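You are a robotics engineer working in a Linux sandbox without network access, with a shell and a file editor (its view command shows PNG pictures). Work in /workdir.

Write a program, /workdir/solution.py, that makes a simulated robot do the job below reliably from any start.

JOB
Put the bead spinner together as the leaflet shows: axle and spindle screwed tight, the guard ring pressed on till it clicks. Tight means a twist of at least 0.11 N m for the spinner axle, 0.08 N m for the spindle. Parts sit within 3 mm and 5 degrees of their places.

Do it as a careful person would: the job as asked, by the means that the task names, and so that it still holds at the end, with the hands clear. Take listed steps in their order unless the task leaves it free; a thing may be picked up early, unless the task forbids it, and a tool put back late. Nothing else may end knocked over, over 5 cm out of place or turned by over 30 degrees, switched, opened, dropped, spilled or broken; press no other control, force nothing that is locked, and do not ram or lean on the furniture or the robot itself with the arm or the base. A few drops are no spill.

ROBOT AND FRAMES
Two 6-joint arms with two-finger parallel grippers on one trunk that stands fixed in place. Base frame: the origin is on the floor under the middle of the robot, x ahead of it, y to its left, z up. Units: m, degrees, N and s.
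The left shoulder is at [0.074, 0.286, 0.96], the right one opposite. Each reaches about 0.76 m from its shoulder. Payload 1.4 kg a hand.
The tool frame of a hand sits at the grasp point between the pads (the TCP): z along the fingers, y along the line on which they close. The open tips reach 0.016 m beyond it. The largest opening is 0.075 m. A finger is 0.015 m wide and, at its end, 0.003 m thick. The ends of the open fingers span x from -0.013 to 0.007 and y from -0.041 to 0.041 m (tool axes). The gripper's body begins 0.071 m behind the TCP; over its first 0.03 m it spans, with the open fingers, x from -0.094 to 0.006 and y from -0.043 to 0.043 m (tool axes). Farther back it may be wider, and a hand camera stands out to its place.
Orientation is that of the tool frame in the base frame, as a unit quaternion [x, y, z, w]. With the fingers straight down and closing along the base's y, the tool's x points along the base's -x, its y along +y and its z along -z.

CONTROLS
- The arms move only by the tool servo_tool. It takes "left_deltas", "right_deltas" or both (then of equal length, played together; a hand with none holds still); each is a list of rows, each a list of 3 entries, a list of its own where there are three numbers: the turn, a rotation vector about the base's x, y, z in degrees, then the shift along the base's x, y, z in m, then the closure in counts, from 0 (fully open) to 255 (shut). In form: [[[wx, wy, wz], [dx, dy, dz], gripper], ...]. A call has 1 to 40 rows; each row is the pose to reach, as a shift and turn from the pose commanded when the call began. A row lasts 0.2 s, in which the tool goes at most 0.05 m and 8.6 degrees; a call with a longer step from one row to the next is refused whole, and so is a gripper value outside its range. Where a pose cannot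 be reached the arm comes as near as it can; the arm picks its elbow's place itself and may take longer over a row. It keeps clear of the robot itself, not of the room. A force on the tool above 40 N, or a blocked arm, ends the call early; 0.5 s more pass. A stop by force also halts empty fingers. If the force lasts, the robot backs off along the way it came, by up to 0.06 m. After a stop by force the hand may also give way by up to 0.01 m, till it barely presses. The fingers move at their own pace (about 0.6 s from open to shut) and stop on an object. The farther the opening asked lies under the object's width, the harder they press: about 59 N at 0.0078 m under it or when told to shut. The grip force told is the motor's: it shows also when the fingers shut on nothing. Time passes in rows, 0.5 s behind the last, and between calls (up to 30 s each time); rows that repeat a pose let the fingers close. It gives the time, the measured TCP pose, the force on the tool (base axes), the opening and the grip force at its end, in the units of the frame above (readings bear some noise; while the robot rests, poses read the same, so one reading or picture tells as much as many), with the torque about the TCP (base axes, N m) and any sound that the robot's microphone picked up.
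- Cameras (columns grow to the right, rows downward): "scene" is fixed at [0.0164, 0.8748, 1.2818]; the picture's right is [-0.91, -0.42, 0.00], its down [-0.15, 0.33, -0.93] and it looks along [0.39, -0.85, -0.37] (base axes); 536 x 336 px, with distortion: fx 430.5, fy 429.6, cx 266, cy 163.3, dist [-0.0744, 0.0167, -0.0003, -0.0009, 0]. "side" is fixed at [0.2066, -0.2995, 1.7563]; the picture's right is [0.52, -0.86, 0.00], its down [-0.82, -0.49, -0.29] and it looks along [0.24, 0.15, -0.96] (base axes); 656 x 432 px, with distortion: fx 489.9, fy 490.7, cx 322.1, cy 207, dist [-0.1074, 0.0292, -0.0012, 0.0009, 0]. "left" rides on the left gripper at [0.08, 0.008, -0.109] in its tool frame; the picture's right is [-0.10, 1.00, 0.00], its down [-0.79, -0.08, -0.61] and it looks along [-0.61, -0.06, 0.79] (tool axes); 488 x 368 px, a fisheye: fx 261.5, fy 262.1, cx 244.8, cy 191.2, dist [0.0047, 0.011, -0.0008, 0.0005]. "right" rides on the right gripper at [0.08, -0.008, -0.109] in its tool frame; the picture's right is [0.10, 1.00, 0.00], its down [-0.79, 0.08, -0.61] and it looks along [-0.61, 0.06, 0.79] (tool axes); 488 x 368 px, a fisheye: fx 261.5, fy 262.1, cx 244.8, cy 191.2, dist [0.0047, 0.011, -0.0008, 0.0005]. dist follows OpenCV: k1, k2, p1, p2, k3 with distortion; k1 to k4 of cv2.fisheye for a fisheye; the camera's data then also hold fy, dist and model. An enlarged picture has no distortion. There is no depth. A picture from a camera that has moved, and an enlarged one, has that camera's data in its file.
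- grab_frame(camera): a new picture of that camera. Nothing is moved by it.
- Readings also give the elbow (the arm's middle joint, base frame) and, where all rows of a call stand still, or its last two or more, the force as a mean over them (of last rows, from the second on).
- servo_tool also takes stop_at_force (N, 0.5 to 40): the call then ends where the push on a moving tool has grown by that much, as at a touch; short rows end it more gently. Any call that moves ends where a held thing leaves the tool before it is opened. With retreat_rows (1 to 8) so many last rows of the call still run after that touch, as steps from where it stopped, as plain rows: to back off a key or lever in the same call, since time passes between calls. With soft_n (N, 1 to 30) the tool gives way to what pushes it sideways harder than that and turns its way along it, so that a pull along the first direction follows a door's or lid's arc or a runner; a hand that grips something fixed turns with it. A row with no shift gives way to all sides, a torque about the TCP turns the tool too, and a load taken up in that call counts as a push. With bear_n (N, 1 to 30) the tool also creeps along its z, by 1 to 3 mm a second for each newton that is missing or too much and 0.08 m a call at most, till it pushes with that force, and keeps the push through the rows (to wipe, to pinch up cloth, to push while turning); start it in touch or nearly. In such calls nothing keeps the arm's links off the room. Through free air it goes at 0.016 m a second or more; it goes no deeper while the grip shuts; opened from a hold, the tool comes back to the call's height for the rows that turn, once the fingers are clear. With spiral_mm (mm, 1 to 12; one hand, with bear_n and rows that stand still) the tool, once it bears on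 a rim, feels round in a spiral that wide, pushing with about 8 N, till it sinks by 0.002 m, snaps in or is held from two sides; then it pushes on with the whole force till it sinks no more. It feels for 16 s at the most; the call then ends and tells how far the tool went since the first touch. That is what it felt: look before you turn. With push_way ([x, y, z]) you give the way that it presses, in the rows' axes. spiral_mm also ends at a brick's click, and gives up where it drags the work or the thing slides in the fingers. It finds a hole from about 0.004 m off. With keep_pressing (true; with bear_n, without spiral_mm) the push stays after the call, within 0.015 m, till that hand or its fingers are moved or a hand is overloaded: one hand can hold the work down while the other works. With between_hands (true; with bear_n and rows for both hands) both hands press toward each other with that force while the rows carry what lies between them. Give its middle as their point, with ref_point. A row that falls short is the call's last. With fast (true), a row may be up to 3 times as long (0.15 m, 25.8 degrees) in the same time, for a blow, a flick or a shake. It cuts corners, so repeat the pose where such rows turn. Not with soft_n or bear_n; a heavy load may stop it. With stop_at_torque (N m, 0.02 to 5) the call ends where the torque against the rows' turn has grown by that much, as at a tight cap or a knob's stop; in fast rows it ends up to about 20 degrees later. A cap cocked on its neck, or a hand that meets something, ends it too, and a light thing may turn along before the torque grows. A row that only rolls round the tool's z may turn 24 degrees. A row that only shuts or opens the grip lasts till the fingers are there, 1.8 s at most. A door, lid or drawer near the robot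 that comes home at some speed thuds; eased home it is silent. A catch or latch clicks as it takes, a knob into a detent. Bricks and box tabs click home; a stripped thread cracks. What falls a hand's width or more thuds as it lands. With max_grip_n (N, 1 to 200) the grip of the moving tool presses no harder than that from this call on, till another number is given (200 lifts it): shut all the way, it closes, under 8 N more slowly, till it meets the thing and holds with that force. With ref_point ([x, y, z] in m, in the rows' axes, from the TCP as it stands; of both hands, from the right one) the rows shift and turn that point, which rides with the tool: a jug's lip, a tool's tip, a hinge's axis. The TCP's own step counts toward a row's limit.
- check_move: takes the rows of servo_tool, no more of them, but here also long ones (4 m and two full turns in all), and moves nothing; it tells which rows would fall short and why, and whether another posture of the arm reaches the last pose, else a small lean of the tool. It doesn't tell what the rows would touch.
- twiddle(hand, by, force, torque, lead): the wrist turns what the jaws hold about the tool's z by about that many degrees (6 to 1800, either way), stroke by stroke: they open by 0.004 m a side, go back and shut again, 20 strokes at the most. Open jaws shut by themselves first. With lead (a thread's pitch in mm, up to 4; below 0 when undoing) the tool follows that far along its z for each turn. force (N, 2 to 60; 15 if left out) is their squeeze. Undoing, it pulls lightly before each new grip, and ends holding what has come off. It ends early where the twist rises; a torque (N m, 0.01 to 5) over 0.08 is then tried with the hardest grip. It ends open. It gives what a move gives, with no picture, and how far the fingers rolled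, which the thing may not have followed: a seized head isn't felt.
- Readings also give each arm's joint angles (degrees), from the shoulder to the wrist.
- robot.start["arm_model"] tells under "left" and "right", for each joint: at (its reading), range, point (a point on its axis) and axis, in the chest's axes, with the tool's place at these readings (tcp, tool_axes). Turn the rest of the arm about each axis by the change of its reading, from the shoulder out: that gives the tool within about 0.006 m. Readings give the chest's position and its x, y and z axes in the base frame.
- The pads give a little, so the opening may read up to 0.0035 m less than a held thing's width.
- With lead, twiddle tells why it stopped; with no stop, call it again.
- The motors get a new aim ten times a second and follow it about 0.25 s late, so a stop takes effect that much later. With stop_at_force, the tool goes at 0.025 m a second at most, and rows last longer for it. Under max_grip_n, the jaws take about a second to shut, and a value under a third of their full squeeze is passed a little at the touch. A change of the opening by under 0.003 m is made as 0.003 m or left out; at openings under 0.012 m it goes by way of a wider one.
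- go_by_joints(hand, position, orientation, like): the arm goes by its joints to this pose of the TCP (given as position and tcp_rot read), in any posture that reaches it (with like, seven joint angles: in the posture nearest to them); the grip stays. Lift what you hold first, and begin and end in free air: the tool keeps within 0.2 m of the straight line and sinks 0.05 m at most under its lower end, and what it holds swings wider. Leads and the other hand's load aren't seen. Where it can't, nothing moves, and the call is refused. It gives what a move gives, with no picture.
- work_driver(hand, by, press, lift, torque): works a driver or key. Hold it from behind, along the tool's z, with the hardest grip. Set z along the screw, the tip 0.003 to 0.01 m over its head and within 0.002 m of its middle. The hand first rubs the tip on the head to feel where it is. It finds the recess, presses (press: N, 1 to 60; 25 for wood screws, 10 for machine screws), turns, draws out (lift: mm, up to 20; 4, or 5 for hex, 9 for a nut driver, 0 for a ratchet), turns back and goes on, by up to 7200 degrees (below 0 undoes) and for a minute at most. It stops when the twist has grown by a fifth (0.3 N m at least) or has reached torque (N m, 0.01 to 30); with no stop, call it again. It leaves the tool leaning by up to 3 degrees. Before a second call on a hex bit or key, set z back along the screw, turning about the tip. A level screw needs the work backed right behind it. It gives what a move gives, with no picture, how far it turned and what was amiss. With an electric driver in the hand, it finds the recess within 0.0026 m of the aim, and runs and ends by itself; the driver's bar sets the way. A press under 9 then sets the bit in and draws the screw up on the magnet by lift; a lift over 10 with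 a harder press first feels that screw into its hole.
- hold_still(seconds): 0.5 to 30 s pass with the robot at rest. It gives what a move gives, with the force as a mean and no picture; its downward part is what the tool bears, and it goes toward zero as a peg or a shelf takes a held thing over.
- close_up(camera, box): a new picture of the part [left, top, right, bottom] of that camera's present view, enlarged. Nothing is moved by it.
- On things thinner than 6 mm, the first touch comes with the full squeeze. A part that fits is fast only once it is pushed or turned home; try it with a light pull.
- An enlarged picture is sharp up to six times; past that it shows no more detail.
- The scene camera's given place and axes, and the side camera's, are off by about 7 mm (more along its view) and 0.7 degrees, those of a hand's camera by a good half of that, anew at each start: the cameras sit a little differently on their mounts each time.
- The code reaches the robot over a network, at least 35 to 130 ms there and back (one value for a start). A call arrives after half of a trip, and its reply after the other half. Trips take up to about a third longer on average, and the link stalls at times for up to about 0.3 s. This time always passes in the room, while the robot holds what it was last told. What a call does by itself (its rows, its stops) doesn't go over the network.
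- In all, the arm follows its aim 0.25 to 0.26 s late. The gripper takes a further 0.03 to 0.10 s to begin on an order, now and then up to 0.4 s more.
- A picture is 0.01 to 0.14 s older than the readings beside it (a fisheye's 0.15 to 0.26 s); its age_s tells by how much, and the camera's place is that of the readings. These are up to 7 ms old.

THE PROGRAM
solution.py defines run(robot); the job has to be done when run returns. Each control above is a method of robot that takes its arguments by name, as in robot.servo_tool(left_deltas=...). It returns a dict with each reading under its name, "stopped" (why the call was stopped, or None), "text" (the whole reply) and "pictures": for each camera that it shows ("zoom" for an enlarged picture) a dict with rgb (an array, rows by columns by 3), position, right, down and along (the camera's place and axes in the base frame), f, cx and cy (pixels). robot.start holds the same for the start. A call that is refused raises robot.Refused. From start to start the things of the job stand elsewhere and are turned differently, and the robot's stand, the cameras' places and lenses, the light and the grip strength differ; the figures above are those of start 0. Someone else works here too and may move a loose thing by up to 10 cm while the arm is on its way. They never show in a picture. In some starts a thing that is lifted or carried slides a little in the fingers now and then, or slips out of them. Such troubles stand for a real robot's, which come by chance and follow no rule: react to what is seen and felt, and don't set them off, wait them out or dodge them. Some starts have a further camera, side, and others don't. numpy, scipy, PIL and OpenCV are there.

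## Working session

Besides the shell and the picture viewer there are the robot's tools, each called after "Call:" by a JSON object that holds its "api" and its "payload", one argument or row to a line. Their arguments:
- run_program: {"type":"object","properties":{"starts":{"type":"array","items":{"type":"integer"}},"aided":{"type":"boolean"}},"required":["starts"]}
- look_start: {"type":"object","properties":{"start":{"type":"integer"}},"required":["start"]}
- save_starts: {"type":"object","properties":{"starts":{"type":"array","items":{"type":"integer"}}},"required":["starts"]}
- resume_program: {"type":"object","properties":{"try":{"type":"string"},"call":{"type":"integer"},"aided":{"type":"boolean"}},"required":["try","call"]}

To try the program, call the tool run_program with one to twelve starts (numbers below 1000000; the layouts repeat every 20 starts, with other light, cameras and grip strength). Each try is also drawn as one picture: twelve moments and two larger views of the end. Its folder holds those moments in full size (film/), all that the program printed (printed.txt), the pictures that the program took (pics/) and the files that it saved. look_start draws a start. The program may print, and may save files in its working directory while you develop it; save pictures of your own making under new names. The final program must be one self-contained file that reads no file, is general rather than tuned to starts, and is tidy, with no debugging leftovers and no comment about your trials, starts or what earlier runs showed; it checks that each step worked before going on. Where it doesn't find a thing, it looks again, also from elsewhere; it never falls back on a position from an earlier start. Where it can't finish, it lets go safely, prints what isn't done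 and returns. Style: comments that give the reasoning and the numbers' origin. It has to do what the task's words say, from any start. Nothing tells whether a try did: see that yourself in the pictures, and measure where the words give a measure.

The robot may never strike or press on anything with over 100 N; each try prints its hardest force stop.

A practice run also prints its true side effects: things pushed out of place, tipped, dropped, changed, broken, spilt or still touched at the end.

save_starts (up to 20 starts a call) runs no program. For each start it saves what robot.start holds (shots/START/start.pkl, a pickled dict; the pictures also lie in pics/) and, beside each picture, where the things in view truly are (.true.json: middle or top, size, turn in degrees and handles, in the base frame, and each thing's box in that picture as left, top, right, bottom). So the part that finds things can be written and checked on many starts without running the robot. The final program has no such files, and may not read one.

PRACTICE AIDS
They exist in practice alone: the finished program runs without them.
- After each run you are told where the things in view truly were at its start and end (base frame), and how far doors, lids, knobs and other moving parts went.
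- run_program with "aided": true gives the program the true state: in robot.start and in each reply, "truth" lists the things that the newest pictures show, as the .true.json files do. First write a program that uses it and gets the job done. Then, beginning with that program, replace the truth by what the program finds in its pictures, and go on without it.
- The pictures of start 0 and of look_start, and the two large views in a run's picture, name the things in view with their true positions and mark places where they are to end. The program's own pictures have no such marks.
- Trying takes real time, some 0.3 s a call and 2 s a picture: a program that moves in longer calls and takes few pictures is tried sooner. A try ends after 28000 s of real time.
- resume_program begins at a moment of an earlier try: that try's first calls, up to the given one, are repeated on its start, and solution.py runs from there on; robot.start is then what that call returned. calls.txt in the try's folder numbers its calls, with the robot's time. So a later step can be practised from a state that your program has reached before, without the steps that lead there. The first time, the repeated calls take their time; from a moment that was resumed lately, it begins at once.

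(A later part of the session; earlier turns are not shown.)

```bash
cd /workdir; cat src/a_geometry.py src/b_vision.py
```

```text
import itertools

import cv2
import numpy as np
from scipy.spatial.transform import Rotation

MM = 0.001
TABLE = 0.74                      # height of the table top
X, Y, Z = np.eye(3)


class Trouble(Exception):
    """A step could not be done or did not pass its check."""


# ---------------------------------------------------------------- poses

def unit(v):
    return v / (np.linalg.norm(v, axis=-1, keepdims=True) + 1e-12)


def ramp(x, low, high):
    return np.clip((x - low) / (high - low), 0, 1)


def wrap(degrees):
    return (degrees + 180) % 360 - 180


def rot(axis, degrees):
    x, y, z = unit(np.asarray(axis, float))
    k = np.array([[0, -z, y], [z, 0, -x], [-y, x, 0]])
    a = np.radians(degrees)
    return np.eye(3) + np.sin(a) * k + (1 - np.cos(a)) * k @ k


def rot_by(vector):
    """The turn of a rotation vector in degrees."""
    return rot(vector, np.linalg.norm(vector))


def turn_of(r):
    """The rotation vector, in degrees, of a turn."""
    return Rotation.from_matrix(r).as_rotvec(degrees=True)


def swing(a, b):
    """The least turn that takes direction a to direction b."""
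    axis = np.cross(a, b)
    return rot(axis + 1e-9 * X, np.degrees(np.arctan2(np.linalg.norm(axis), np.dot(a, b))))


def angle(a, b):
    return np.degrees(np.arccos(np.clip(unit(a) @ unit(b), -1, 1)))


def bearing_of(v):
    return np.degrees(np.arctan2(v[1], v[0]))


def pose(p=(0, 0, 0), r=np.eye(3)):
    t = np.eye(4)
    t[:3, :3], t[:3, 3] = r, p
    return t


def inv(t):
    return pose(-t[:3, :3].T @ t[:3, 3], t[:3, :3].T)


def carry(t, points):
    return np.asarray(points) @ t[:3, :3].T + t[:3, 3]


def shifted(t, by):
    return pose(t[:3, 3] + by, t[:3, :3])


def raised(t, height):
    return shifted(t, height * Z)


def turned(t, r, about):
    return pose(about + r @ (t[:3, 3] - about), r @ t[:3, :3])


def difference(a, b):
    """Shift (m) and turn (degrees) from pose a to pose b."""
    return np.r_[b[:3, 3] - a[:3, 3], turn_of(b[:3, :3] @ a[:3, :3].T)]


def moved(t, d):
    return pose(t[:3, 3] + d[:3], rot_by(d[3:]) @ t[:3, :3])


def leaning(heading, lean):
    """Tool axes with the closing line level. The fingers lean from straight down toward the
    heading; the camera is behind them and gets lower as the lean grows."""
    return rot(Z, heading) @ rot(Y, -lean) @ np.diag([-1.0, 1.0, -1.0])


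# ---------------------------------------------------------------- the arms

# Link lengths and joint ranges as robot.start["arm_model"] gives them, without its fixed joint.
ARM_BASE = {"left": np.array([0.06, 0.3, 0.96]), "right": np.array([0.06, -0.3, 0.96])}
ARM_SIGN = {"left": -1, "right": 1}
SHOULDER, UPPER_ARM, FOREARM, WRIST_LINK = 0.02, 0.264, np.array([0.245, 0, 0.06]), 0.074
WRIST_TO_TCP = np.array([0.044, 0, 0.1663])
# The elbow's own range begins at 2; near there the arm is straight and cannot be steered.
JOINT_RANGE = np.array([[-148, 173], [-88, 118], [20, 175], [-88, 88], [2, 178], [-118, 118]])


def joints_for(side, t):
    """Joint angles for a tool pose, or None where it is beyond the arm's length."""
    s, r = ARM_SIGN[side], t[:3, :3]
    wrist = t[:3, 3] - r @ WRIST_TO_TCP - ARM_BASE[side]
    yaw = bearing_of(wrist)
    r = rot(Z, -yaw) @ r
    across = np.degrees(np.arcsin(np.clip(r[1, 2], -1, 1)))
    pitch = np.arctan2(-r[0, 2], -r[2, 2])
    roll = bearing_of((rot(Y, np.degrees(pitch)) @ rot(X, across) @ leaning(0, 0)).T @ r[:, 0])
    out = np.hypot(*wrist[:2]) - SHOULDER + WRIST_LINK * np.sin(pitch)
    up = wrist[2] + WRIST_LINK * np.cos(pitch)
    span, fore = np.hypot(out, up), np.linalg.norm(FOREARM)
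    if not 0.1 < span < UPPER_ARM + fore:
        return None
    shoulder = np.degrees(np.arctan2(out, up) - np.arccos(
        (UPPER_ARM ** 2 + span ** 2 - fore ** 2) / (2 * UPPER_ARM * span)))
    elbow = np.degrees(np.arctan2(FOREARM[2], FOREARM[0]) + np.arccos(
        (span ** 2 - UPPER_ARM ** 2 - fore ** 2) / (2 * UPPER_ARM * fore)))
    return np.array([s * yaw, shoulder, elbow, np.degrees(pitch) + 180 - shoulder - elbow,
                     90 - s * across, s * roll])


def chain(side, q):
    """The tool pose at these joint angles, and the places of elbow and the two wrist joints."""
    s = ARM_SIGN[side]
    yaw, pitch = rot(Z, s * q[0]), rot(Y, q[1] + q[2] + q[3] - 180)
    links = np.cumsum([SHOULDER * X + rot(Y, q[1]) @ (UPPER_ARM * Z),
                       rot(Y, q[1] + q[2] - 90) @ FOREARM, pitch @ (-WRIST_LINK * Z)], axis=0)
    links = links @ yaw.T + ARM_BASE[side]
    r = yaw @ pitch @ rot(X, s * (90 - q[4])) @ leaning(0, 0) @ rot(Z, s * q[5])
    return pose(links[2] + r @ WRIST_TO_TCP, r), links


def joint_room(side, t):
    """Degrees left to the nearest joint limit at a tool pose; below 0 it is out of reach."""
    q = joints_for(side, t)
    return -90.0 if q is None else min((q - JOINT_RANGE[:, 0]).min(), (JOINT_RANGE[:, 1] - q).min())


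# The finger plate in the tool frame: one edge is straight along z, the other sweeps back
# toward the gripper's body. Its back thickens from the thin end to the root.
TIP, FINGER_EDGE = 0.016, 0.007
FINGER_Z = np.array([-0.062, -0.048, -0.040, -0.022, TIP])
FINGER_SWEEP = np.array([-0.097, -0.097, -0.065, -0.040, -0.006])
FINGER_BACK = np.array([0.030, 0.024, 0.020, 0.011, 0.003])
WIDEST = 0.075


def in_gripper(p, opening, margin):
    """Whether points (tool frame) lie in the fingers or the body, grown by the margin."""
    x, y, z = p[..., 0], np.abs(p[..., 1]) - opening / 2, p[..., 2]
    finger = ((z < TIP + margin) & (x < FINGER_EDGE + margin) & (y > -margin)
              & (x > np.interp(z - margin, FINGER_Z, FINGER_SWEEP))
              & (y < np.interp(z, FINGER_Z, FINGER_BACK) + margin))
    return np.where(z > FINGER_Z[0], finger, (x < FINGER_EDGE + margin) & (y < 0.04))


# ---------------------------------------------------------------- pictures

# Colours are told by log(red / green) and log(blue / green), counted from the table's green.
# That takes out shade, exposure and each camera's cast. Given: the middle and the spread.
COLOURS = {"table": (0.0, 0.0, 0.08, 0.10), "grey": (0.24, 0.10, 0.11, 0.14),
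           "dark wood": (0.57, -0.10, 0.18, 0.20), "pale wood": (0.50, -0.27, 0.13, 0.19),
           "brass": (0.50, -1.10, 0.22, 0.45), "red": (1.35, 0.05, 0.35, 0.25),
           "purple": (0.70, 0.85, 0.25, 0.35), "teal": (-1.15, -0.03, 0.50, 0.22)}


def likeness(features, colour):
    a, b, spread_a, spread_b = COLOURS[colour]
    d = ((features[..., 0] - a) / spread_a) ** 2 + ((features[..., 1] - b) / spread_b) ** 2
    return 1 / (1 + (d / 2.5) ** 2)


def chroma(rgb):
    """The two colour ratios and, weighted low because shadows change it, the brightness."""
    log = np.log(rgb + 4)
    return np.dstack([log[..., 0] - log[..., 1], log[..., 2] - log[..., 1], 0.25 * log.mean(2)])


def table_tint(rgb):
    c = chroma(cv2.GaussianBlur(rgb.astype(np.float32), (0, 0), 1))
    green = (c[..., 0] < -0.06) & (c[..., 0] > -0.5) & (rgb[..., 1] > 50)
    return np.float32([*np.median(c[green][:, :2], axis=0), 0])


def sample(image, uv):
    """Values at pixel places of shape (rows, columns, 2)."""
    return cv2.remap(image, uv.astype(np.float32), None, cv2.INTER_LINEAR,
                     borderMode=cv2.BORDER_REPLICATE)


def camera_pose(picture):
    axes = np.c_[picture["right"], picture["down"], picture["along"]]
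    return pose(picture["position"], Rotation.from_matrix(axes).as_matrix())


def to_pixels(lens, p):
    """Pixels of points in the camera's frame, for a fisheye picture or an enlarged one."""
    if lens.get("model") == "fisheye":
        r = np.hypot(p[..., 0], p[..., 1]) + 1e-12
        t = np.arctan2(r, p[..., 2])
        scale = t * np.polyval([*lens["dist"][::-1], 1], t * t) / r
    else:
        scale = 1 / np.maximum(p[..., 2], 1e-3)
    return (p[..., :2] * (scale[..., None] * [lens["f"], lens.get("fy", lens["f"])])
            + [lens["cx"], lens["cy"]])


class View:
    """A hand camera's picture, with where camera and fingers were."""

    def __init__(self, picture, tint, tool, mount, opening):
        self.lens, self.tool, self.mount, self.opening = picture, tool, mount, opening
        self.rgb = cv2.GaussianBlur(picture["rgb"].astype(np.float32), (0, 0), 0.7)
        self.tint, self.features = tint, chroma(self.rgb) - tint
        self.size = np.array(self.rgb.shape[1::-1])

    @property
    def camera(self):
        return self.tool @ self.mount

    def pixels(self, points):
        return to_pixels(self.lens, carry(inv(self.camera), points))

    def pixel_size(self, point):
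        return np.linalg.norm(point - self.camera[:3, 3]) / self.lens["f"]

    def shows(self, points, margin=1 * MM):
        """Whether points are in the picture and not behind the hand's own fingers."""
        uv = self.pixels(points)
        inside = ((uv > 3) & (uv < self.size - 4)).all(-1)
        if self.opening is None:
            return inside
        eye = self.mount[:3, 3]
        rays = carry(inv(self.tool), points) - eye
        length = np.linalg.norm(rays, axis=-1, keepdims=True)
        steps = np.minimum(np.arange(0.08, 0.2, 2 * MM), length - 2 * margin)
        walk = eye + unit(rays)[:, None] * steps[..., None]
        return inside & ~in_gripper(walk, self.opening, margin).any(1)


# ---------------------------------------------------------------- shapes and their outlines

def circle(centre, radius, step):
    """Points of a level circle, the way along it and the way outward."""
    a = np.linspace(0, 2 * np.pi, max(12, int(2 * np.pi * radius / step)), endpoint=False)
    out = np.c_[np.cos(a), np.sin(a), 0 * a]
    return centre + radius * out, np.cross(Z, out), out


def line(a, b, out, step):
    n = max(1, round(np.linalg.norm(b - a) / step))
    s = (np.arange(n)[:, None] + 0.5) / n
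    return a + s * (b - a), np.tile(unit(b - a), (n, 1)), np.tile(out, (n, 1))


def joined(pieces):
    """One list of points, ways along, ways out and colours from such pieces."""
    return (*(np.vstack([piece[k] for piece in pieces]) for k in range(3)),
            np.concatenate([[piece[3]] * len(piece[0]) for piece in pieces]))


class Lathe:
    """A turned part. Its section is a list of (radius, height, colour of the face that follows)
    in mm, running anticlockwise. Marks are circles (radius, height, +1 if the named colour lies
    inside, colour) where the colour changes on an upper face."""

    def __init__(self, section, marks=()):
        self.section = np.array([row[:2] for row in section]) * MM
        self.colours = [row[2] for row in section]
        self.marks = marks
        self.radius, self.height = self.section.max(0)
        self.middle = self.height / 2 * Z
        self.size = np.hypot(2 * self.radius, self.height)
        self.solid = np.zeros((1100, 600), np.uint8)     # the section in cells of 0.1 mm
        cv2.fillPoly(self.solid, [np.int32(np.round(self.section * 1e4)) + [0, 1]], 1)

    def holds(self, p):
        r = np.clip(np.hypot(p[..., 0], p[..., 1]) * 1e4 + 0.5, 0, 599).astype(int)
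        return self.solid[np.clip(p[..., 2] * 1e4 + 1.5, 0, 1099).astype(int), r] > 0

    def hides(self, points, eye):
        steps = np.arange(0, self.size, 0.7 * MM)[:, None]
        return self.holds(points[:, None] + unit(eye - points)[:, None] * steps).any(1)

    def outline(self, eye, step):
        """The edges at which the part hides what is behind it, seen from the eye."""
        ends = np.roll(self.section, -1, axis=0)
        normals = unit((ends - self.section)[:, ::-1] * [1, -1])
        reach, side = np.hypot(*eye[:2]), np.arctan2(eye[1], eye[0])
        pieces = []
        for i, ((r, z), (r2, z2), (nr, nz)) in enumerate(zip(self.section, ends, normals)):
            if r > 0 and np.cross(np.r_[normals[i - 1], 0], [nr, nz, 0])[2] > 0.01:
                p, along, out = circle(z * Z, r, step)
                before, after = (n[0] * out + n[1] * Z for n in normals[[i - 1, i]])
                facing = [((eye - p) * n).sum(1) > 0 for n in (before, after)]
                for k in (0, 1):
                    edge = facing[k] & ~facing[1 - k]
                    pieces.append((p[edge], along[edge], unit(before + after)[edge],
                                   self.colours[i - 1 + k]))
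            grazing = nr * r - nz * (eye[2] - z)
            if nr > 0 and abs(grazing) < nr * reach:
                for a in side + np.array([-1, 1]) * np.arccos(grazing / (nr * reach)):
                    out = np.array([np.cos(a), np.sin(a), 0])
                    pieces.append((*line(r * out + z * Z, r2 * out + z2 * Z, nr * out + nz * Z,
                                         step), self.colours[i]))
        for r, z, way, colour in self.marks:
            p, along, out = circle(z * MM * Z, r * MM, step)
            pieces.append((p, along, way * out + Z * 1e-3 * unit(eye - p), colour))
        p, along, out, colours = joined([piece for piece in pieces if len(piece[0])])
        seen = ~self.hides(p + 0.3 * MM * out + 0.5 * MM * unit(eye - p), eye)
        return p[seen], along[seen], out[seen], colours[seen]


class Block:
    """A board that stands on z = 0. Marks are circles (x, y, radius, way, colour) on its top."""

    def __init__(self, size, colour, marks=()):
        self.half, self.colour, self.marks = np.array(size) * MM / 2, colour, marks
        self.height, self.middle = 2 * self.half[2], self.half[2] * Z
        self.size = 2 * np.linalg.norm(self.half)

    def outline(self, eye, step):
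        pieces = []
        for a, b, c in ((0, 1, 2), (1, 2, 0), (2, 0, 1)):
            for sb, sc in itertools.product((-1, 1), repeat=2):
                out = sb * np.eye(3)[b] + sc * np.eye(3)[c]
                facing = (eye - self.middle) * out > self.half
                if facing[b] != facing[c]:
                    mid, run = self.middle + out * self.half, self.half * np.eye(3)[a]
                    pieces.append((*line(mid - run, mid + run, out, step), self.colour))
        for x, y, r, way, colour in self.marks:
            p, along, out = circle(np.array([x * MM, y * MM, self.height]), r * MM, step)
            pieces.append((p, along, way * out, colour))
        return joined(pieces)


# ---------------------------------------------------------------- fitting a shape to a picture

class Fit:
    """The pose at which a shape's outline lies on the edges of a picture.

    It begins at a guess whose spread (m and degrees, as a covariance) tells how far off it may
    be. Support is the share of the outline that met an edge."""

    def __init__(self, view, shape, guess, spread, covers=()):
        self.view, self.shape, self.guess, self.covers = view, shape, guess, covers
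        self.pose, self.support, self.count = guess, 0.0, 0
        self.prior, self.information = np.linalg.inv(spread), np.zeros((6, 6))
        pixel = view.pixel_size(carry(guess, shape.middle))
        self.step = max(4 * pixel, shape.size / 70)
        shift, turn = np.sqrt(np.diag(spread)).reshape(2, 3).max(1)
        reach = np.clip(2.5 * shift / pixel, 6, 120)
        span = np.clip(max(reach / 2, np.radians(turn) * shape.size / pixel), 6, 30)
        if reach > 12:
            self.slide(reach, pixel)
        for span in (span, span, max(5, span / 2)):
            self.search(int(span))
        for span in (4, 3, 3):
            self.refine(span)

    def outline(self):
        """The visible outline: points, their pixels, outward normals there, and colours."""
        eye, r = self.view.camera[:3, 3], self.pose[:3, :3]
        p, along, out, colours = self.shape.outline(carry(inv(self.pose), eye), self.step)
        p = carry(self.pose, p)
        seen = self.view.shows(p)
        for shape, place in self.covers:
            seen &= ~shape.hides(carry(inv(place), p), carry(inv(place), eye))
        p, along, out = p[seen], along[seen] @ r.T, out[seen] @ r.T
        uv = self.view.pixels(p)
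        normal = unit(self.view.pixels(p + 1e-5 * along) - uv)[:, ::-1] * [1, -1]
        normal *= np.sign(((self.view.pixels(p + 1e-5 * out) - uv) * normal).sum(1))[:, None]
        return p, uv, normal, colours[seen]

    def slopes(self, p, uv, normal):
        """How far each outline point moves outward, in pixels, as the pose changes."""
        slope = np.stack([((self.view.pixels(p + 1e-5 * e) - uv) * normal).sum(1) * 1e5
                          for e in np.eye(3)], 1)
        return np.c_[slope, np.cross(p - self.pose[:3, 3], slope) * np.pi / 180]

    def contrast(self, uv, normal, colours, gap):
        """How well places look like an edge with the part's colour inside and another outside."""
        inner = sample(self.view.features, uv - gap * normal[:, None])
        outer = sample(self.view.features, uv + gap * normal[:, None])
        strength = np.linalg.norm(inner - outer, axis=2)
        strength /= np.hypot(strength, 0.25)
        for colour in set(colours):
            rows = colours == colour
            strength[rows] *= likeness(inner[rows], colour) * (1 - 0.5 * likeness(outer[rows], colour))
        return strength

    def slide(self, reach, pixel):
        """Try the outline all over the part of the picture where it may be."""
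        p, uv, normal, colours = self.outline()
        if len(p) < 8:
            return
        pitch = max(1.5, reach / 20)
        line_of = np.arange(-reach, reach + 0.1, pitch)
        shifts = np.stack(np.meshgrid(line_of, line_of), -1).reshape(-1, 2)
        score = self.contrast(uv[:, None] + shifts, normal, colours, pitch + 1)
        score = score.mean(0) * (1 - 0.2 * (shifts ** 2).sum(1) / reach ** 2)
        # The likeliest change of the pose that brings about the best shift in the picture.
        middle = p.mean(0)
        slope = self.slopes(np.array([middle] * 2), self.view.pixels(middle), np.eye(2))
        self.pose = moved(self.pose, np.linalg.solve(self.prior + slope.T @ slope,
                                                     slope.T @ shifts[score.argmax()]))

    def search(self, span):
        """Draw many small sets of edges near the outline, and keep the pose of the set that
        the rest of the outline agrees with best."""
        p, uv, normal, colours = self.outline()
        if len(p) < 8:
            return
        s = np.arange(-span, span + 1.0)
        profile = self.contrast(uv[:, None] + normal[:, None] * s[:, None], normal, colours, 2)
        peaks = profile * (profile >= cv2.dilate(profile, np.ones((1, 5))))
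        chance = peaks.ravel().astype(float) ** 3 + 1e-12
        point, offset = np.divmod(np.random.default_rng(0).choice(
            chance.size, (600, 7), p=chance / chance.sum()), len(s))
        slope, off = self.slopes(p, uv, normal), difference(self.guess, self.pose)
        rows = slope[point].transpose(0, 2, 1)
        steps = np.linalg.solve(rows @ slope[point] + self.prior,
                                rows @ s[offset][..., None] - (self.prior @ off)[:, None])[..., 0]
        steps[0] = 0
        near = np.pad(cv2.GaussianBlur(peaks, (7, 1), 1.3), ((0, 0), (1, 1))) / 0.31
        met = near[np.arange(len(p)), np.clip(np.round(steps @ slope.T) + span + 1, 0,
                                              len(s) + 1).astype(int)]
        doubt = (((steps + off) @ self.prior) * (steps + off)).sum(1)
        self.pose = moved(self.pose, steps[(met.mean(1) - 0.002 * doubt).argmax()])

    def edges(self, uv, normal, colours, span):
        """For each outline point, the distance along its normal to the best edge, if any."""
        s = np.arange(-span, span + 0.1, 0.5)
        strength = self.contrast(uv[:, None] + normal[:, None] * s[:, None], normal, colours, 2)
        best = (strength * (1 - 0.4 * (s / span) ** 2)).argmax(1)
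        # Ratios of colours pull an edge toward its darker side, so it is placed by the plain values.
        s = s[best, None] + np.arange(-2.5, 2.6, 0.5)
        at = uv[:, None] + normal[:, None] * s[..., None]
        slope = ((sample(self.view.rgb, at + 0.75 * normal[:, None])
                  - sample(self.view.rgb, at - 0.75 * normal[:, None])) ** 2).sum(2) ** 2 + 1e-9
        return (slope * s).sum(1) / slope.sum(1), strength[np.arange(len(uv)), best] > 0.12

    def refine(self, span):
        p, uv, normal, colours = self.outline()
        self.count, self.support = len(p), 0.0
        if len(p) < 8:
            return
        gap, found = self.edges(uv, normal, colours, span)
        slope = self.slopes(p, uv, normal)
        off, step = difference(self.guess, self.pose), np.zeros(6)
        for scale in (span, span / 2, span / 3, span / 4, span / 4):
            # Edges are good to half a pixel, and neighbours share their errors: the whole
            # outline counts as 60 measurements.
            weight = found / (1 + ((gap - slope @ step) / scale) ** 2) ** 2 * 240 / max(60, len(p))
            self.information = slope.T @ (weight[:, None] * slope)
            step = np.linalg.solve(self.information + self.prior,
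                                   slope.T @ (weight * gap) - self.prior @ off)
        self.pose = moved(self.pose, step)
        self.support = np.mean(found & (np.abs(gap - slope @ step) < 1.3))


def spread(shift, turn, axes=np.eye(3)):
    """The covariance of a pose that is so far off (m, degrees) along and about these axes."""
    both = np.kron(np.eye(2), axes)
    return both @ np.diag(np.r_[np.broadcast_to(shift, 3), np.broadcast_to(turn, 3)] ** 2) @ both.T
```

```bash
cd /workdir; cat src/c_parts.py src/d_hands.py
```

```text
# ---------------------------------------------------------------- the parts

# Sizes in mm, as measured in enlarged pictures of the parts.
GREY, BRASS, DARK, PALE = "grey", "brass", "dark wood", "pale wood"
FOOT = Block((162, 116, 20.5), DARK, [(-23, 0, 7.25, 1, BRASS)])
INSERT, NEEDLE_HOLE = np.array([[-23, 0, 20.5], [63, 0, 20.5]]) * MM
RACK = Block((222, 36, 15), PALE)
# The polished shaft mirrors the table at its rim, so it looks a little thinner than it is.
AXLE = Lathe([(0, 0, GREY), (2.3, 0, GREY), (2.8, 0.6, GREY), (2.8, 9, BRASS), (11.6, 9, BRASS),
              (13, 10.2, BRASS), (13, 18.6, BRASS), (11.6, 19.8, BRASS), (5.8, 19.8, BRASS),
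              (5.8, 22, BRASS), (3.5, 22, GREY), (3.5, 52, GREY), (2.3, 54, GREY), (0, 54, GREY)])
SPINDLE = Lathe([(0, 0, DARK), (11.4, 0, DARK), (12, 0.6, DARK), (12, 18.5, DARK), (7, 29.8, DARK),
                 (5.9, 67.6, DARK), (3.8, 72, DARK), (0, 72, DARK)])
BEARING = Lathe([(4.2, 0, GREY), (10.4, 0, GREY), (11, 0.6, GREY), (11, 6.4, GREY), (10.4, 7, GREY),
                 (4.2, 7, GREY)], [(9.36, 7, 1, "red"), (5.93, 7, -1, "red")])
SLEEVE = Lathe([(4.2, 0, GREY), (7, 0, GREY), (7, 16, GREY), (4.7, 16, GREY), (4.2, 15.5, GREY)])
BOWL = Lathe([(0, 0, PALE), (32, 0, PALE), (43, 6, PALE), (48.8, 14, PALE), (50, 20, PALE),
              (50, 34.6, PALE), (45.7, 34.6, PALE), (45.7, 20, PALE), (30, 8, PALE), (17, 8, PALE),
              (17, 48, PALE), (2.9, 48, GREY), (2.9, 59, GREY), (0, 59, GREY)])
RING = Lathe([(r, z, "teal") for r, z in ((50.5, 0), (53.5, 0), (53.5, 11), (52, 12.5), (40, 13),
                                          (40, 24), (36, 24), (36, 10), (50.5, 7))])
NEEDLE = Lathe([(r, z, "purple") for r, z in ((0, 0), (6, 0), (6, 39.5), (3.5, 46), (0, 46))])


class Fingers:
    """The outline of both fingertips as their own camera sees it, in the tool frame."""

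    # From the back of one finger over its end to the swept edge of its pad; y from the pad.
    CORNERS = np.array([(7, 13.05, -30), (7, 6.44, -14), (7, 3.99, 0), (7, 2.38, 9), (7, 1.16, 15.3),
                        (7, 0, 15.3), (-5.3, 0, 15.3), (-12.76, 0, 8), (-22.63, 0, -5),
                        (-30.63, 0, -18)]) * MM
    middle, size = np.zeros(3), 0.09

    def __init__(self, opening):
        self.opening = opening

    def outline(self, eye, step):
        pieces = []
        for side in (1, -1):
            corners = (self.CORNERS + self.opening / 2 * Y) * [1, side, 1]
            for a, b in zip(corners, corners[1:]):
                pieces.append((*line(a, b, side * unit(np.cross(b - a, eye - a)), step), GREY))
        return joined(pieces)


# ---------------------------------------------------------------- knowing where the hands are

class Calibration:
    """A Kalman filter for what the joint readings lack, with the foot as its landmark.

    Each arm has six lasting joint offsets and six that come from play and change as the joint
    moves. The last three entries are the foot's x, y and yaw."""

    LASTING = np.array([1.0, 1.2, 1.2, 1.5, 1.5, 3.0])       # spreads in degrees
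    PLAY = np.array([0.25, 0.2, 0.2, 0.3, 0.5, 0.8])
    FIRST = {"left": 0, "right": 12}

    def __init__(self):
        self.state = np.zeros(27)
        self.cov = np.diag(np.r_[self.LASTING, self.PLAY, self.LASTING, self.PLAY, 1, 1, 90] ** 2)

    @property
    def foot(self):
        return pose([*self.state[24:26], TABLE], rot(Z, self.state[26]))

    def error(self, side, play=1):
        i = self.FIRST[side]
        return self.state[i:i + 6] + play * self.state[i + 6:i + 12]

    def joints_moved(self, side, travel):
        i = np.arange(6) + self.FIRST[side] + 6
        keep = np.ones(27)
        keep[i] = np.exp(-travel / 3)
        self.state *= keep
        self.cov *= np.outer(keep, keep)
        self.cov[i, i] += self.PLAY ** 2 * (1 - keep[i] ** 2)

    def foot_may_have_moved(self, shift, turn):
        self.cov[24:, 24:] += np.diag([shift, shift, turn]) ** 2

    def foot_is_near(self, place):
        self.state[24:] = *place[:2, 3], bearing_of(place[:3, 0])
        self.cov[24:], self.cov[:, 24:] = 0, 0
        self.foot_may_have_moved(0.01, 4)

    def slopes(self, hand, place):
        """How a thing's place, as this hand sees it, hangs on the hand's joint errors."""
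        slope, back = np.zeros((6, 27)), inv(hand.tool) @ place
        for j, i in enumerate(self.FIRST[hand.side] + np.arange(6)):
            nudged = chain(hand.side, hand.joints + 0.01 * np.eye(6)[j])[0]
            slope[:, i] = slope[:, i + 6] = -100 * difference(place, nudged @ back)
        return slope

    def foot_slopes(self, hand):
        slope = self.slopes(hand, self.foot)
        slope[[0, 1, 5], [24, 25, 26]] = 1
        return slope

    def foot_spread(self, hand):
        """How far from its expected pose this hand may find the foot, generously."""
        slope = self.foot_slopes(hand)
        return 2 * slope @ self.cov @ slope.T + spread(1 * MM, 0.4)

    def observe(self, hand, fit):
        """Take in a fit of the foot, and move the fit along with the hand's new estimate."""
        before, slope = hand.tool, self.foot_slopes(hand)
        noise = np.linalg.inv(fit.information + fit.prior) + spread(0.2 * MM, 0.2)
        gap = difference(self.foot, fit.pose)
        if gap @ np.linalg.solve(slope @ self.cov @ slope.T + noise, gap) > 40:
            self.foot_may_have_moved(np.linalg.norm(gap[:2]), abs(gap[5]))
        gain = self.cov @ slope.T @ np.linalg.inv(slope @ self.cov @ slope.T + noise)
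        self.state += gain @ gap
        self.cov -= gain @ slope @ self.cov
        fit.view.tool = hand.tool
        fit.pose = hand.tool @ inv(before) @ fit.pose


def eased(steps):
    """Shares of a way, one a row, that begin and end slowly with at most 1 / steps in a row."""
    n = max(1, int(np.ceil(1.3 * steps)))
    s = np.arange(1, n + 1) / n
    return s - 0.3 * np.sin(2 * np.pi * s) / (2 * np.pi)


def straight(start, end, step=0.02, turn_step=5.0):
    d = difference(start, end)
    steps = max(np.linalg.norm(d[:3]) / step, np.linalg.norm(d[3:]) / turn_step)
    return [moved(start, s * d) for s in eased(steps)]


def arc(start, centre, degrees, rise=0.0, turn_step=6.0):
    """Poses of a turn about the upright through a point."""
    return [raised(turned(start, rot(Z, s * degrees), centre), s * rise)
            for s in eased(abs(degrees) / turn_step)]


class Hand:
    """One arm with its gripper and camera. All poses are true ones, as far as they are known."""

    # A moving joint trails its aim by so many degrees.
    FRICTION = np.array([0.1, 0.38, 0.08, 0.18, 0.2, 0.15])
    # N m for a radian between a joint and its aim, measured by pressing on the table.
    STIFFNESS = np.array([70, 70, 65, 9, 5.5, 4.5])

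    def __init__(self, robot, side, calibration):
        self.robot, self.side, self.calibration = robot, side, calibration
        self.read, self.reply = None, robot.start
        self.take(robot.start)
        picture = robot.start["pictures"][side]
        self.given_mount = self.mount = inv(chain(side, self.read)[0]) @ camera_pose(picture)
        self.tint = table_tint(picture["rgb"])
        self.mount_support = 0.0
        self.closure = round(255 * max(0.0, 1 - self.opening / WIDEST))
        # A joint's aim is the angle wanted, plus its sag, its friction and the load it is to bear.
        self.aim, self.wanted = self.read, self.read
        self.sag, self.slack, self.push = np.zeros(6), np.zeros(6), np.zeros(3)
        self.find_mount(picture)

    # -- readings

    def take(self, reply):
        self.reply, self.opening = reply, reply[self.side + "_gripper_width"]
        self.force = np.array(reply[self.side + "_wrist_force"])
        self.note(pose(reply[self.side + "_position"],
                       Rotation.from_quat(reply[self.side + "_tcp_rot"]).as_matrix()))

    def note(self, read_pose):
        read = joints_for(self.side, read_pose)
        if self.read is not None:
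            self.calibration.joints_moved(self.side, np.maximum(abs(read - self.read) - 0.1, 0))
        self.read = read

    @property
    def joints(self):
        return self.read + self.calibration.error(self.side)

    @property
    def tool(self):
        return chain(self.side, self.joints)[0]

    # -- the camera

    def find_mount(self, picture):
        """The fingers are in every picture; where they show tells how the camera really sits."""
        view = View(picture, self.tint, np.eye(4), self.given_mount, None)
        for depth in (0, -5 * MM, 5 * MM):
            fit = Fit(view, Fingers(self.opening), pose(depth * unit(-view.mount[:3, 3])),
                      spread(4 * MM, 0.3))
            if fit.support > self.mount_support:
                self.mount, self.mount_support = inv(fit.pose) @ self.given_mount, fit.support

    def picture(self, at=None, radius=0.0):
        """The whole view, or an enlarged one of what lies within the radius of a point."""
        if at is None:
            picture = self.robot.grab_frame(camera=self.side)["pictures"][self.side]
        else:
            lens = self.robot.start["pictures"][self.side]
            size = np.array(lens["rgb"].shape[1::-1])
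            p = carry(inv(self.tool @ self.mount), at)
            half = np.clip(lens["f"] * radius / np.linalg.norm(p), 40, 150)
            middle = np.clip(to_pixels(lens, p), half, size - half)
            box = [int(v) for v in (*(middle - half), *(middle + half))]
            picture = self.robot.close_up(camera=self.side, box=box)["pictures"]["zoom"]
        self.note(camera_pose(picture) @ inv(self.given_mount))
        return View(picture, self.tint, self.tool, self.mount, self.opening)

    # -- moving

    def load(self, q, force, at):
        """The lead of the joints' aims that makes a point of the tool push with this force."""
        if np.linalg.norm(force) < 1e-6:
            return 0.0
        point = [carry(chain(self.side, q + d)[0], at) for d in np.r_[np.zeros((1, 6)), 0.01 * np.eye(6)]]
        return np.degrees((point[1:] - point[0]) @ force / np.radians(0.01) / self.STIFFNESS)

    def follow(self, path, rest=1, push=None, at=np.zeros(3), **options):
        """Go through the poses, one a row. With a push (a force, at a point of the tool) the
        tool is taken to be in touch; without, what it misses its pose by is put down to sag."""
        change = (np.zeros(3) if push is None else push) - self.push
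        rising = int(np.ceil(np.linalg.norm(change) / 2))            # 2 N in a row
        error, aims = self.calibration.error(self.side), [self.aim]
        for i, t in enumerate(path + path[-1:] * (rising - len(path))):
            q = joints_for(self.side, t)
            if q is None:
                raise Trouble(f"the {self.side} arm cannot reach there")
            travel, self.wanted = q - error - self.wanted, q - error
            trail = np.sign(travel) * self.FRICTION
            self.slack = trail + (self.slack - trail) * np.exp(-abs(travel) / 0.15)
            if i < rising:
                self.push = self.push + change / rising
            aims.append(self.wanted + self.sag + self.slack + self.load(q, self.push, at))
        if self.play(aims + aims[-1:] * rest, **options) and push is None:
            # Part of a small miss is chance, and is not worth correcting.
            miss = self.wanted - self.read
            self.sag = np.clip(self.sag + miss - 0.4 * np.clip(miss, -0.4, 0.4), -4, 4)

    def play(self, aims, **options):
        """Send the joints' aims as rows within the limits of a call; False if it was stopped."""
        poses = [chain(self.side, aims[0])[0]]
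        for aim in aims[1:]:
            last = poses[-1]
            d = difference(last, chain(self.side, aim)[0])
            n = int(max(np.linalg.norm(d[:3]) / 0.048, np.linalg.norm(d[3:]) / 8.4)) + 1
            poses += [moved(last, d * (i + 1) / n) for i in range(n)]
        for first in range(0, len(poses) - 1, 40):
            steps = [difference(poses[first], t) for t in poses[first + 1:first + 41]]
            rows = [[d[3:].tolist(), d[:3].tolist(), self.closure] for d in steps]
            self.take(self.robot.servo_tool(**{self.side + "_deltas": rows}, **options))
            if self.reply["stopped"]:
                self.wanted, self.aim, self.push = self.read, self.read + self.sag, np.zeros(3)
                return False
        self.aim = aims[-1]
        return True

    @property
    def meant(self):
        """The pose that the tool was last sent to."""
        return chain(self.side, self.wanted + self.calibration.error(self.side))[0]

    def go(self, target, step=0.02, **options):
        self.follow(straight(self.meant, target, step), **options)

    def settle(self, target, within=1.0 * MM, step=0.02):
        """Go to a pose and correct what the readings show to be left."""
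        for _ in range(4):
            self.go(target, step)
            if np.linalg.norm(difference(self.tool, target)[:3] * [1, 1, 0.5]) < within:
                break

    def swing_to(self, target):
        """Go to a pose with all joints turning evenly, which keeps them inside their ranges."""
        start, end = joints_for(self.side, self.meant), joints_for(self.side, target)
        probe = [chain(self.side, start + s * (end - start))[0] for s in np.linspace(0, 1, 11)]
        d = np.array([difference(a, b) for a, b in zip(probe, probe[1:])]) * 10
        steps = max(np.linalg.norm(d[:, :3], axis=1).max() / 0.035,
                    np.linalg.norm(d[:, 3:], axis=1).max() / 7)
        self.follow([chain(self.side, start + s * (end - start))[0] for s in eased(steps)])

    def still(self, rows=1, **options):
        self.play([self.aim] * (rows + 1), **options)

    def open(self, width=WIDEST):
        self.closure = round(255 * (1 - width / WIDEST))
        self.still(2)

    def shut(self, squeeze):
        self.closure = 255
        self.still(3, max_grip_n=squeeze)
```

```bash
cd /workdir; cat dev/lab.py; for f in dev/x6.py dev/x7.py dev/x9.py; do echo "=== $f"; cat $f; done
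```

```text
# ---- development helpers
import pickle,time
np.set_printoptions(precision=2,suppress=True,linewidth=170)
LOG=[]
def overlay(fits,scale=1,gamma=0.8,view=None):
    v=view or fits[0].view;im=cv2.resize((255*(v.lens['rgb']/255.)**gamma).astype(np.uint8),None,fx=scale,fy=scale,interpolation=cv2.INTER_CUBIC)
    for k,f in enumerate(fits):
        p,uv,n,c=f.outline()
        if len(p)<2: continue
        g,ok=f.edges(uv,n,c,3)
        for u,o,gg in zip(uv,ok,g):
            x,y=(int(round(t)) for t in (u+.5)*scale-.5)
            cv2.rectangle(im,(x,y),(x+1,y+1),(0,255,255) if o and abs(gg)<1.3 else (255,0,255),-1)
        cv2.putText(im,'%.2f/%d'%(f.support,f.count),(30,28+14*k),0,0.45,(255,255,0),1)
    return im
NPIC=[0]
def keep(im,tag=''):
    im=np.ascontiguousarray(im);cv2.putText(im,tag,(30,14),0,0.45,(255,255,0),1);cv2.imwrite('o%03d.jpg'%NPIC[0],im[...,::-1]);NPIC[0]+=1
def mm(d): return np.round(np.array(d)*([1e3]*3+[1]*3)[:len(d)],2)
class Spy:
    """wraps the robot: remembers truths and texts"""
    def __init__(s,robot): SPY[:]=[s];s._r=robot;s.start=robot.start;s.Refused=robot.Refused;s.truth={};s._see(robot.start);s.f=open('replies.txt','w');s.t=robot.start.get('t',0)
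    def _see(s,r):
        seen={}
        for t in r.get('truth') or []: seen.setdefault(t['name'],[]).append(t)
        s.truth.update(seen);s.seen=seen
    def __getattr__(s,n):
        def call(**k):
            r=getattr(s._r,n)(**k)
            if r.get('truth'): s._see(r)
            s.t=r.get('t',s.t)
            s.f.write('--- %s %s\n%s\n'%(n,{a:(b if 'deltas' not in a else (len(b),np.round(b[-1][0],1),np.round(np.array(b[-1][1])*1e3,1),b[-1][2])) for a,b in k.items()},r['text'][:1500]));s.f.flush()
            return r
        return call
def tpose(t): return pose([t['centre'][0],t['centre'][1],t['foot_top_z'][0]],rot(Z,t['yaw']))
def tell(robot,*names):
    for n in names:
        for t in robot.truth.get(n,[]): print('   T',n,t['centre'],'yaw',t['yaw'],'tilt',t['tilt'],t['foot_top_z'],'' if n in robot.seen else '(old)')
def aim_camera(h,point,heading,lean,dist):
    r=leaning(heading,lean);m=h.mount
    return pose(point-dist*(r@m[:3,2])-r@m[:3,3]+0*Z,r)
def look_foot(h,covers=(),shift=.008,turn=2.,view=None,tag='foot'):
    v=view or h.picture();c=h.calibration;f=Fit(v,FOOT,c.foot,c.foot_spread(h),covers=covers)
    g=difference(c.foot,f.pose)
    if f.support>.6: c.observe(h,f)
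    print(' foot',h.side,'gap',mm(g),'sup %.2f/%d'%(f.support,f.count),'left',mm(difference(c.foot,f.pose)),'sd',mm(np.sqrt(np.diag(np.linalg.inv(f.information+f.prior)))))
    return f
def lying(shape,centre,heading,dip=0):
    r=rot(Z,heading)@rot(Y,90+dip);return pose(np.array(centre)-r@shape.middle,r)
def relie(shape,p):
    a=p[:3,2];return lying(shape,carry(p,shape.middle),bearing_of(a),np.degrees(np.arcsin(-a[2])))
def arm_dir(side,p): return bearing_of(p-ARM_BASE[side])
def calib(robot,hands,cal):
    cal.foot_is_near(tpose(robot.truth['spinner foot'][0]));F=cal.foot[:3,3]
    for h in hands:
        a=arm_dir(h.side,F)
        for hd,ln,up in((0,15,.17),(-40,30,.13),(40,30,.13)):
            r=leaning(a+hd,ln);T=pose(F+up*Z-(.03+ln*.001)*rot(Z,a+hd)@X,r)
            if joint_room(h.side,T)<3: print('skip');continue
            h.swing_to(T);v=h.picture();h.find_mount(v.lens);v.mount=h.mount;f=look_foot(h,shift=.02,turn=4,view=v);keep(overlay([f]))
        if len(hands)>1: park(h)
def park(h): h.swing_to(pose([.22,.42*-ARM_SIGN[h.side],.98],leaning(-30*ARM_SIGN[h.side],0)))
def said(h,tag=''):
    t=[l for l in h.reply['text'].split('\n') if not l.startswith(('left_','right_','chest','t:','left joints','right joints'))]
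    print(tag,'t',h.reply['t'],'p',mm(h.tool[:3,3]),'F',h.force,'Tq',h.reply[h.side+'_wrist_torque'],'w',h.opening,'g',h.reply[h.side+'_grip_force'],h.reply['stopped'] or '',' | '.join(t))
def dump(name,robot,cal,hands,**k):
    robot.f.flush();n=open('replies.txt').read().count('\n--- ')+1
    pickle.dump(dict(cal=cal.__dict__,start=robot.start,truth=robot.truth,hands={h.side:{a:b for a,b in h.__dict__.items() if a not in('robot','calibration')} for h in hands},k=k),open('/workdir/st_%s.pkl'%name,'wb'));open('dumps.txt','a').write('%s call %d t %s\n'%(name,n,robot.t))
def undump(name,robot):
    d=pickle.load(open('/workdir/st_%s.pkl'%name,'rb'));now=robot.start;robot=Spy(robot);robot.start=d['start'];robot.truth=d['truth'];cal=Calibration();cal.__dict__.update(d['cal']);H={}
    for s,hd in d['hands'].items():
        h=Hand.__new__(Hand);h.__dict__.update(hd);h.robot=robot;h.calibration=cal;H[s]=h
    return robot,cal,H['left'],H['right'],d['k']

_Fit=Fit;FITLOG=[]
class Fit(_Fit):
    def __init__(s,view,shape,guess,spread,covers=()):
        _Fit.__init__(s,view,shape,guess,spread,covers)
        nm=lambda sh:next((k for k,v in globals().items() if v is sh and k.isupper()),None)
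        if nm(shape) and SPY:
            with open('fits.pkl','ab') as f: pickle.dump(dict(lens=view.lens,tint=view.tint,tool=view.tool,mount=view.mount,opening=view.opening,shape=nm(shape),guess=guess,spread=spread,covers=[(nm(a),b) for a,b in covers],pose=s.pose,support=s.support,truth=SPY[0].seen),f)
SPY=[]
def sounds(h): return [l for l in h.reply['text'].split('\n') if not l.startswith(('left_','right_','chest','t:','left joints','right joints'))]
def wrench(h,point):
    """force and torque that the tool puts on the world, from the lead of the aims"""
    t=h.tool;P=pose(point);J=np.array([difference(P,chain(h.side,h.joints+.01*e)[0]@inv(t)@P)*100 for e in np.eye(6)]);J[:,:3]*=180/np.pi
    return np.linalg.solve(J,np.radians(h.aim-h.read-h.sag-h.slack)*h.STIFFNESS)
=== dev/x6.py
def run(robot):
    robot=Spy(robot);cal=Calibration();R=Hand(robot,'right',cal);L=Hand(robot,'left',cal)
    park(L);calib(robot,[R],cal)
    c=np.array(robot.truth['spinner axle'][0]['centre']);PHI=67
    def grasp(P): return P@pose([0,0,.040],leaning(0,PHI))@pose([0,0,-.009])
    P=lying(AXLE,c,-30);T=grasp(P);print('room',joint_room('right',T))
    R.swing_to(raised(T,.09));R.open(.035)
    for up,sh in((.06,.008),(.025,.003)):
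        R.settle(raised(grasp(P),up));v=R.picture(carry(P,AXLE.middle),.045)
        f=Fit(v,AXLE,P,spread([sh,sh,.0015],[1,1,sh*1e3]));print('axle',mm(difference(P,f.pose)),f.support);P=relie(AXLE,f.pose);keep(overlay([f]))
    T=grasp(P);R.go(T,.006);said(R,'down');print(mm(difference(T,R.tool)))
    G=inv(R.tool)@P
    R.shut(30);said(R,'shut');R.go(raised(R.tool,.10));said(R,'up')
    hole=carry(cal.foot,INSERT);hd=arm_dir('right',hole)+20
    def place(up): 
        r=leaning(hd,PHI);a=r@G[:3,2];r=swing(a,Z)@r;return pose(hole+up*Z-r@G[:3,3],r)
    print('room',joint_room('right',place(0)));R.swing_to(place(.07))
    for up in(.03,.01):
        R.settle(place(up));v=R.picture(carry(R.tool@G,AXLE.middle),.045)
        f=Fit(v,AXLE,R.tool@G,spread(.002,3));G2=inv(R.tool)@f.pose;print('in hand',mm(difference(G,G2)),f.support);G=G2;keep(overlay([f]))
        f=look_foot(R,covers=[(AXLE,R.tool@G)]);keep(overlay([f]));hole=carry(cal.foot,INSERT)
        tell(robot,'spinner axle','spinner foot');print('est axle',mm(carry(R.tool@G,AXLE.middle)),'tilt',angle((R.tool@G)[:3,2],Z),'foot',cal.state[24:])
    R.settle(place(.005));said(R,'hover');R.picture();tell(robot,'spinner axle')
    dump('hover',robot,cal,[L,R],G=G)
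    r=R.tool[:3,:3];tip=G[:3,3];out=rot(Z,hd)@X;side=np.cross(Z,out)
    def place(d): return pose(hole+d-r@tip,r)
    for i,o in enumerate((2,0,-1,-2,-3,-2,-1)):
        d=o*MM*out
        R.settle(place(d+.002*Z),.0007);a=carry(R.tool,tip)-hole
        R.follow([place(d)]*4,push=-2*Z,at=tip);b=carry(R.tool,tip)-hole
        v=R.picture(hole+.01*Z,.03);keep(v.lens['rgb'],str(o));print(o,'hover',mm([a@out,a@side,a[2]]),'down',mm([b@out,b@side,b[2]]),R.force,R.reply['text'].count('sound'),robot.seen['spinner axle'][0]['centre'],robot.seen['spinner axle'][0]['foot_top_z'])
        dump('peck%d'%i,robot,cal,[L,R],G=G)
        R.go(place(d+.003*Z))
=== dev/x7.py
def run(robot):
    robot,cal,L,R,k=undump('peck1',robot)
    R.follow([R.tool]*3,push=np.zeros(3));R.open(.03);R.go(raised(R.tool,.05));cal.foot_may_have_moved(.003,2)
    hole=carry(cal.foot,INSERT);a=arm_dir('right',hole);LEAN=35
    def at(hd,h): 
        r=leaning(hd,LEAN);return pose(carry(cal.foot,INSERT)+h*Z-r@[0,0,.009],r)
    R.swing_to(at(a+50,.075));f=look_foot(R);tell(robot,'spinner axle','spinner foot');print([round(joint_room('right',at(a+d,.03))) for d in range(-90,91,15)])
    R.settle(at(a+50,.033));look_foot(R)
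    for i in range(14):
        R.shut(40);c=carry(cal.foot,INSERT);tq=[]
        for j in range(4):
            R.follow(arc(R.meant,c,-25),push=-3*Z,at=np.array([0,0,.009]));lag=difference(R.tool,R.meant);tq.append((round(float(lag[5]),1),R.reply['right_wrist_torque'][2]))
            if lag[5]<-2.5: break
        print(i,tq,mm(lag[:3]),R.force,R.opening,[l for l in R.reply['text'].split('\n') if 'sound' in l or 'heard' in l])
        R.follow([R.tool]*3,push=np.zeros(3));R.open(.025)
        R.follow(arc(R.meant,c,wrap(a+50-bearing_of(R.meant[:3,2])),turn_step=7));cal.foot_may_have_moved(.001,1)
        v=R.picture();f=Fit(v,FOOT,cal.foot,cal.foot_spread(R));cal.observe(R,f);t=robot.truth['spinner axle'][0];u=robot.truth['spinner foot'][0];print('    ',t['centre'],t['yaw'],t['tilt'],t['foot_top_z'],u['centre'],u['yaw'],round(f.support,2))
        R.go(at(a+50,.033));dump('s%d'%i,robot,cal,[L,R])
    keep(overlay([f]))
=== dev/x9.py
def run(robot):
    robot,cal,L,R,k=undump('t2',robot)
    hole=carry(cal.foot,INSERT);a=arm_dir('right',hole);LEAN=35
    def at(hd,h): 
        r=leaning(hd,LEAN);return pose(carry(cal.foot,INSERT)+h*Z-r@[0.007,0,.016]-.002*rot(Z,hd)@X,r)
    R.open(.045);R.settle(at(a+30,.015));look_foot(R);R.settle(at(a+30,.003));dump('collar',robot,cal,[L,R])
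    R.shut(60);c=carry(cal.foot,INSERT)+.006*Z;pt=carry(inv(R.tool),c);said(R)
    R.follow([R.meant]*2,push=-12*Z,at=pt)
    for j in range(26):
        R.follow(arc(R.meant,c,-2.5),push=-12*Z,at=pt);lag=difference(R.tool,R.meant);v=R.picture(c,.05)
        t=robot.truth['spinner axle'][0];u=robot.truth['spinner foot'][0]
        print(j,mm(lag),wrench(R,c)[[0,1,2,5]],R.reply['right_wrist_torque'][2],t['yaw'],u['yaw'],u['centre'][:2],*sounds(R))
    keep(v.lens['rgb'])
```

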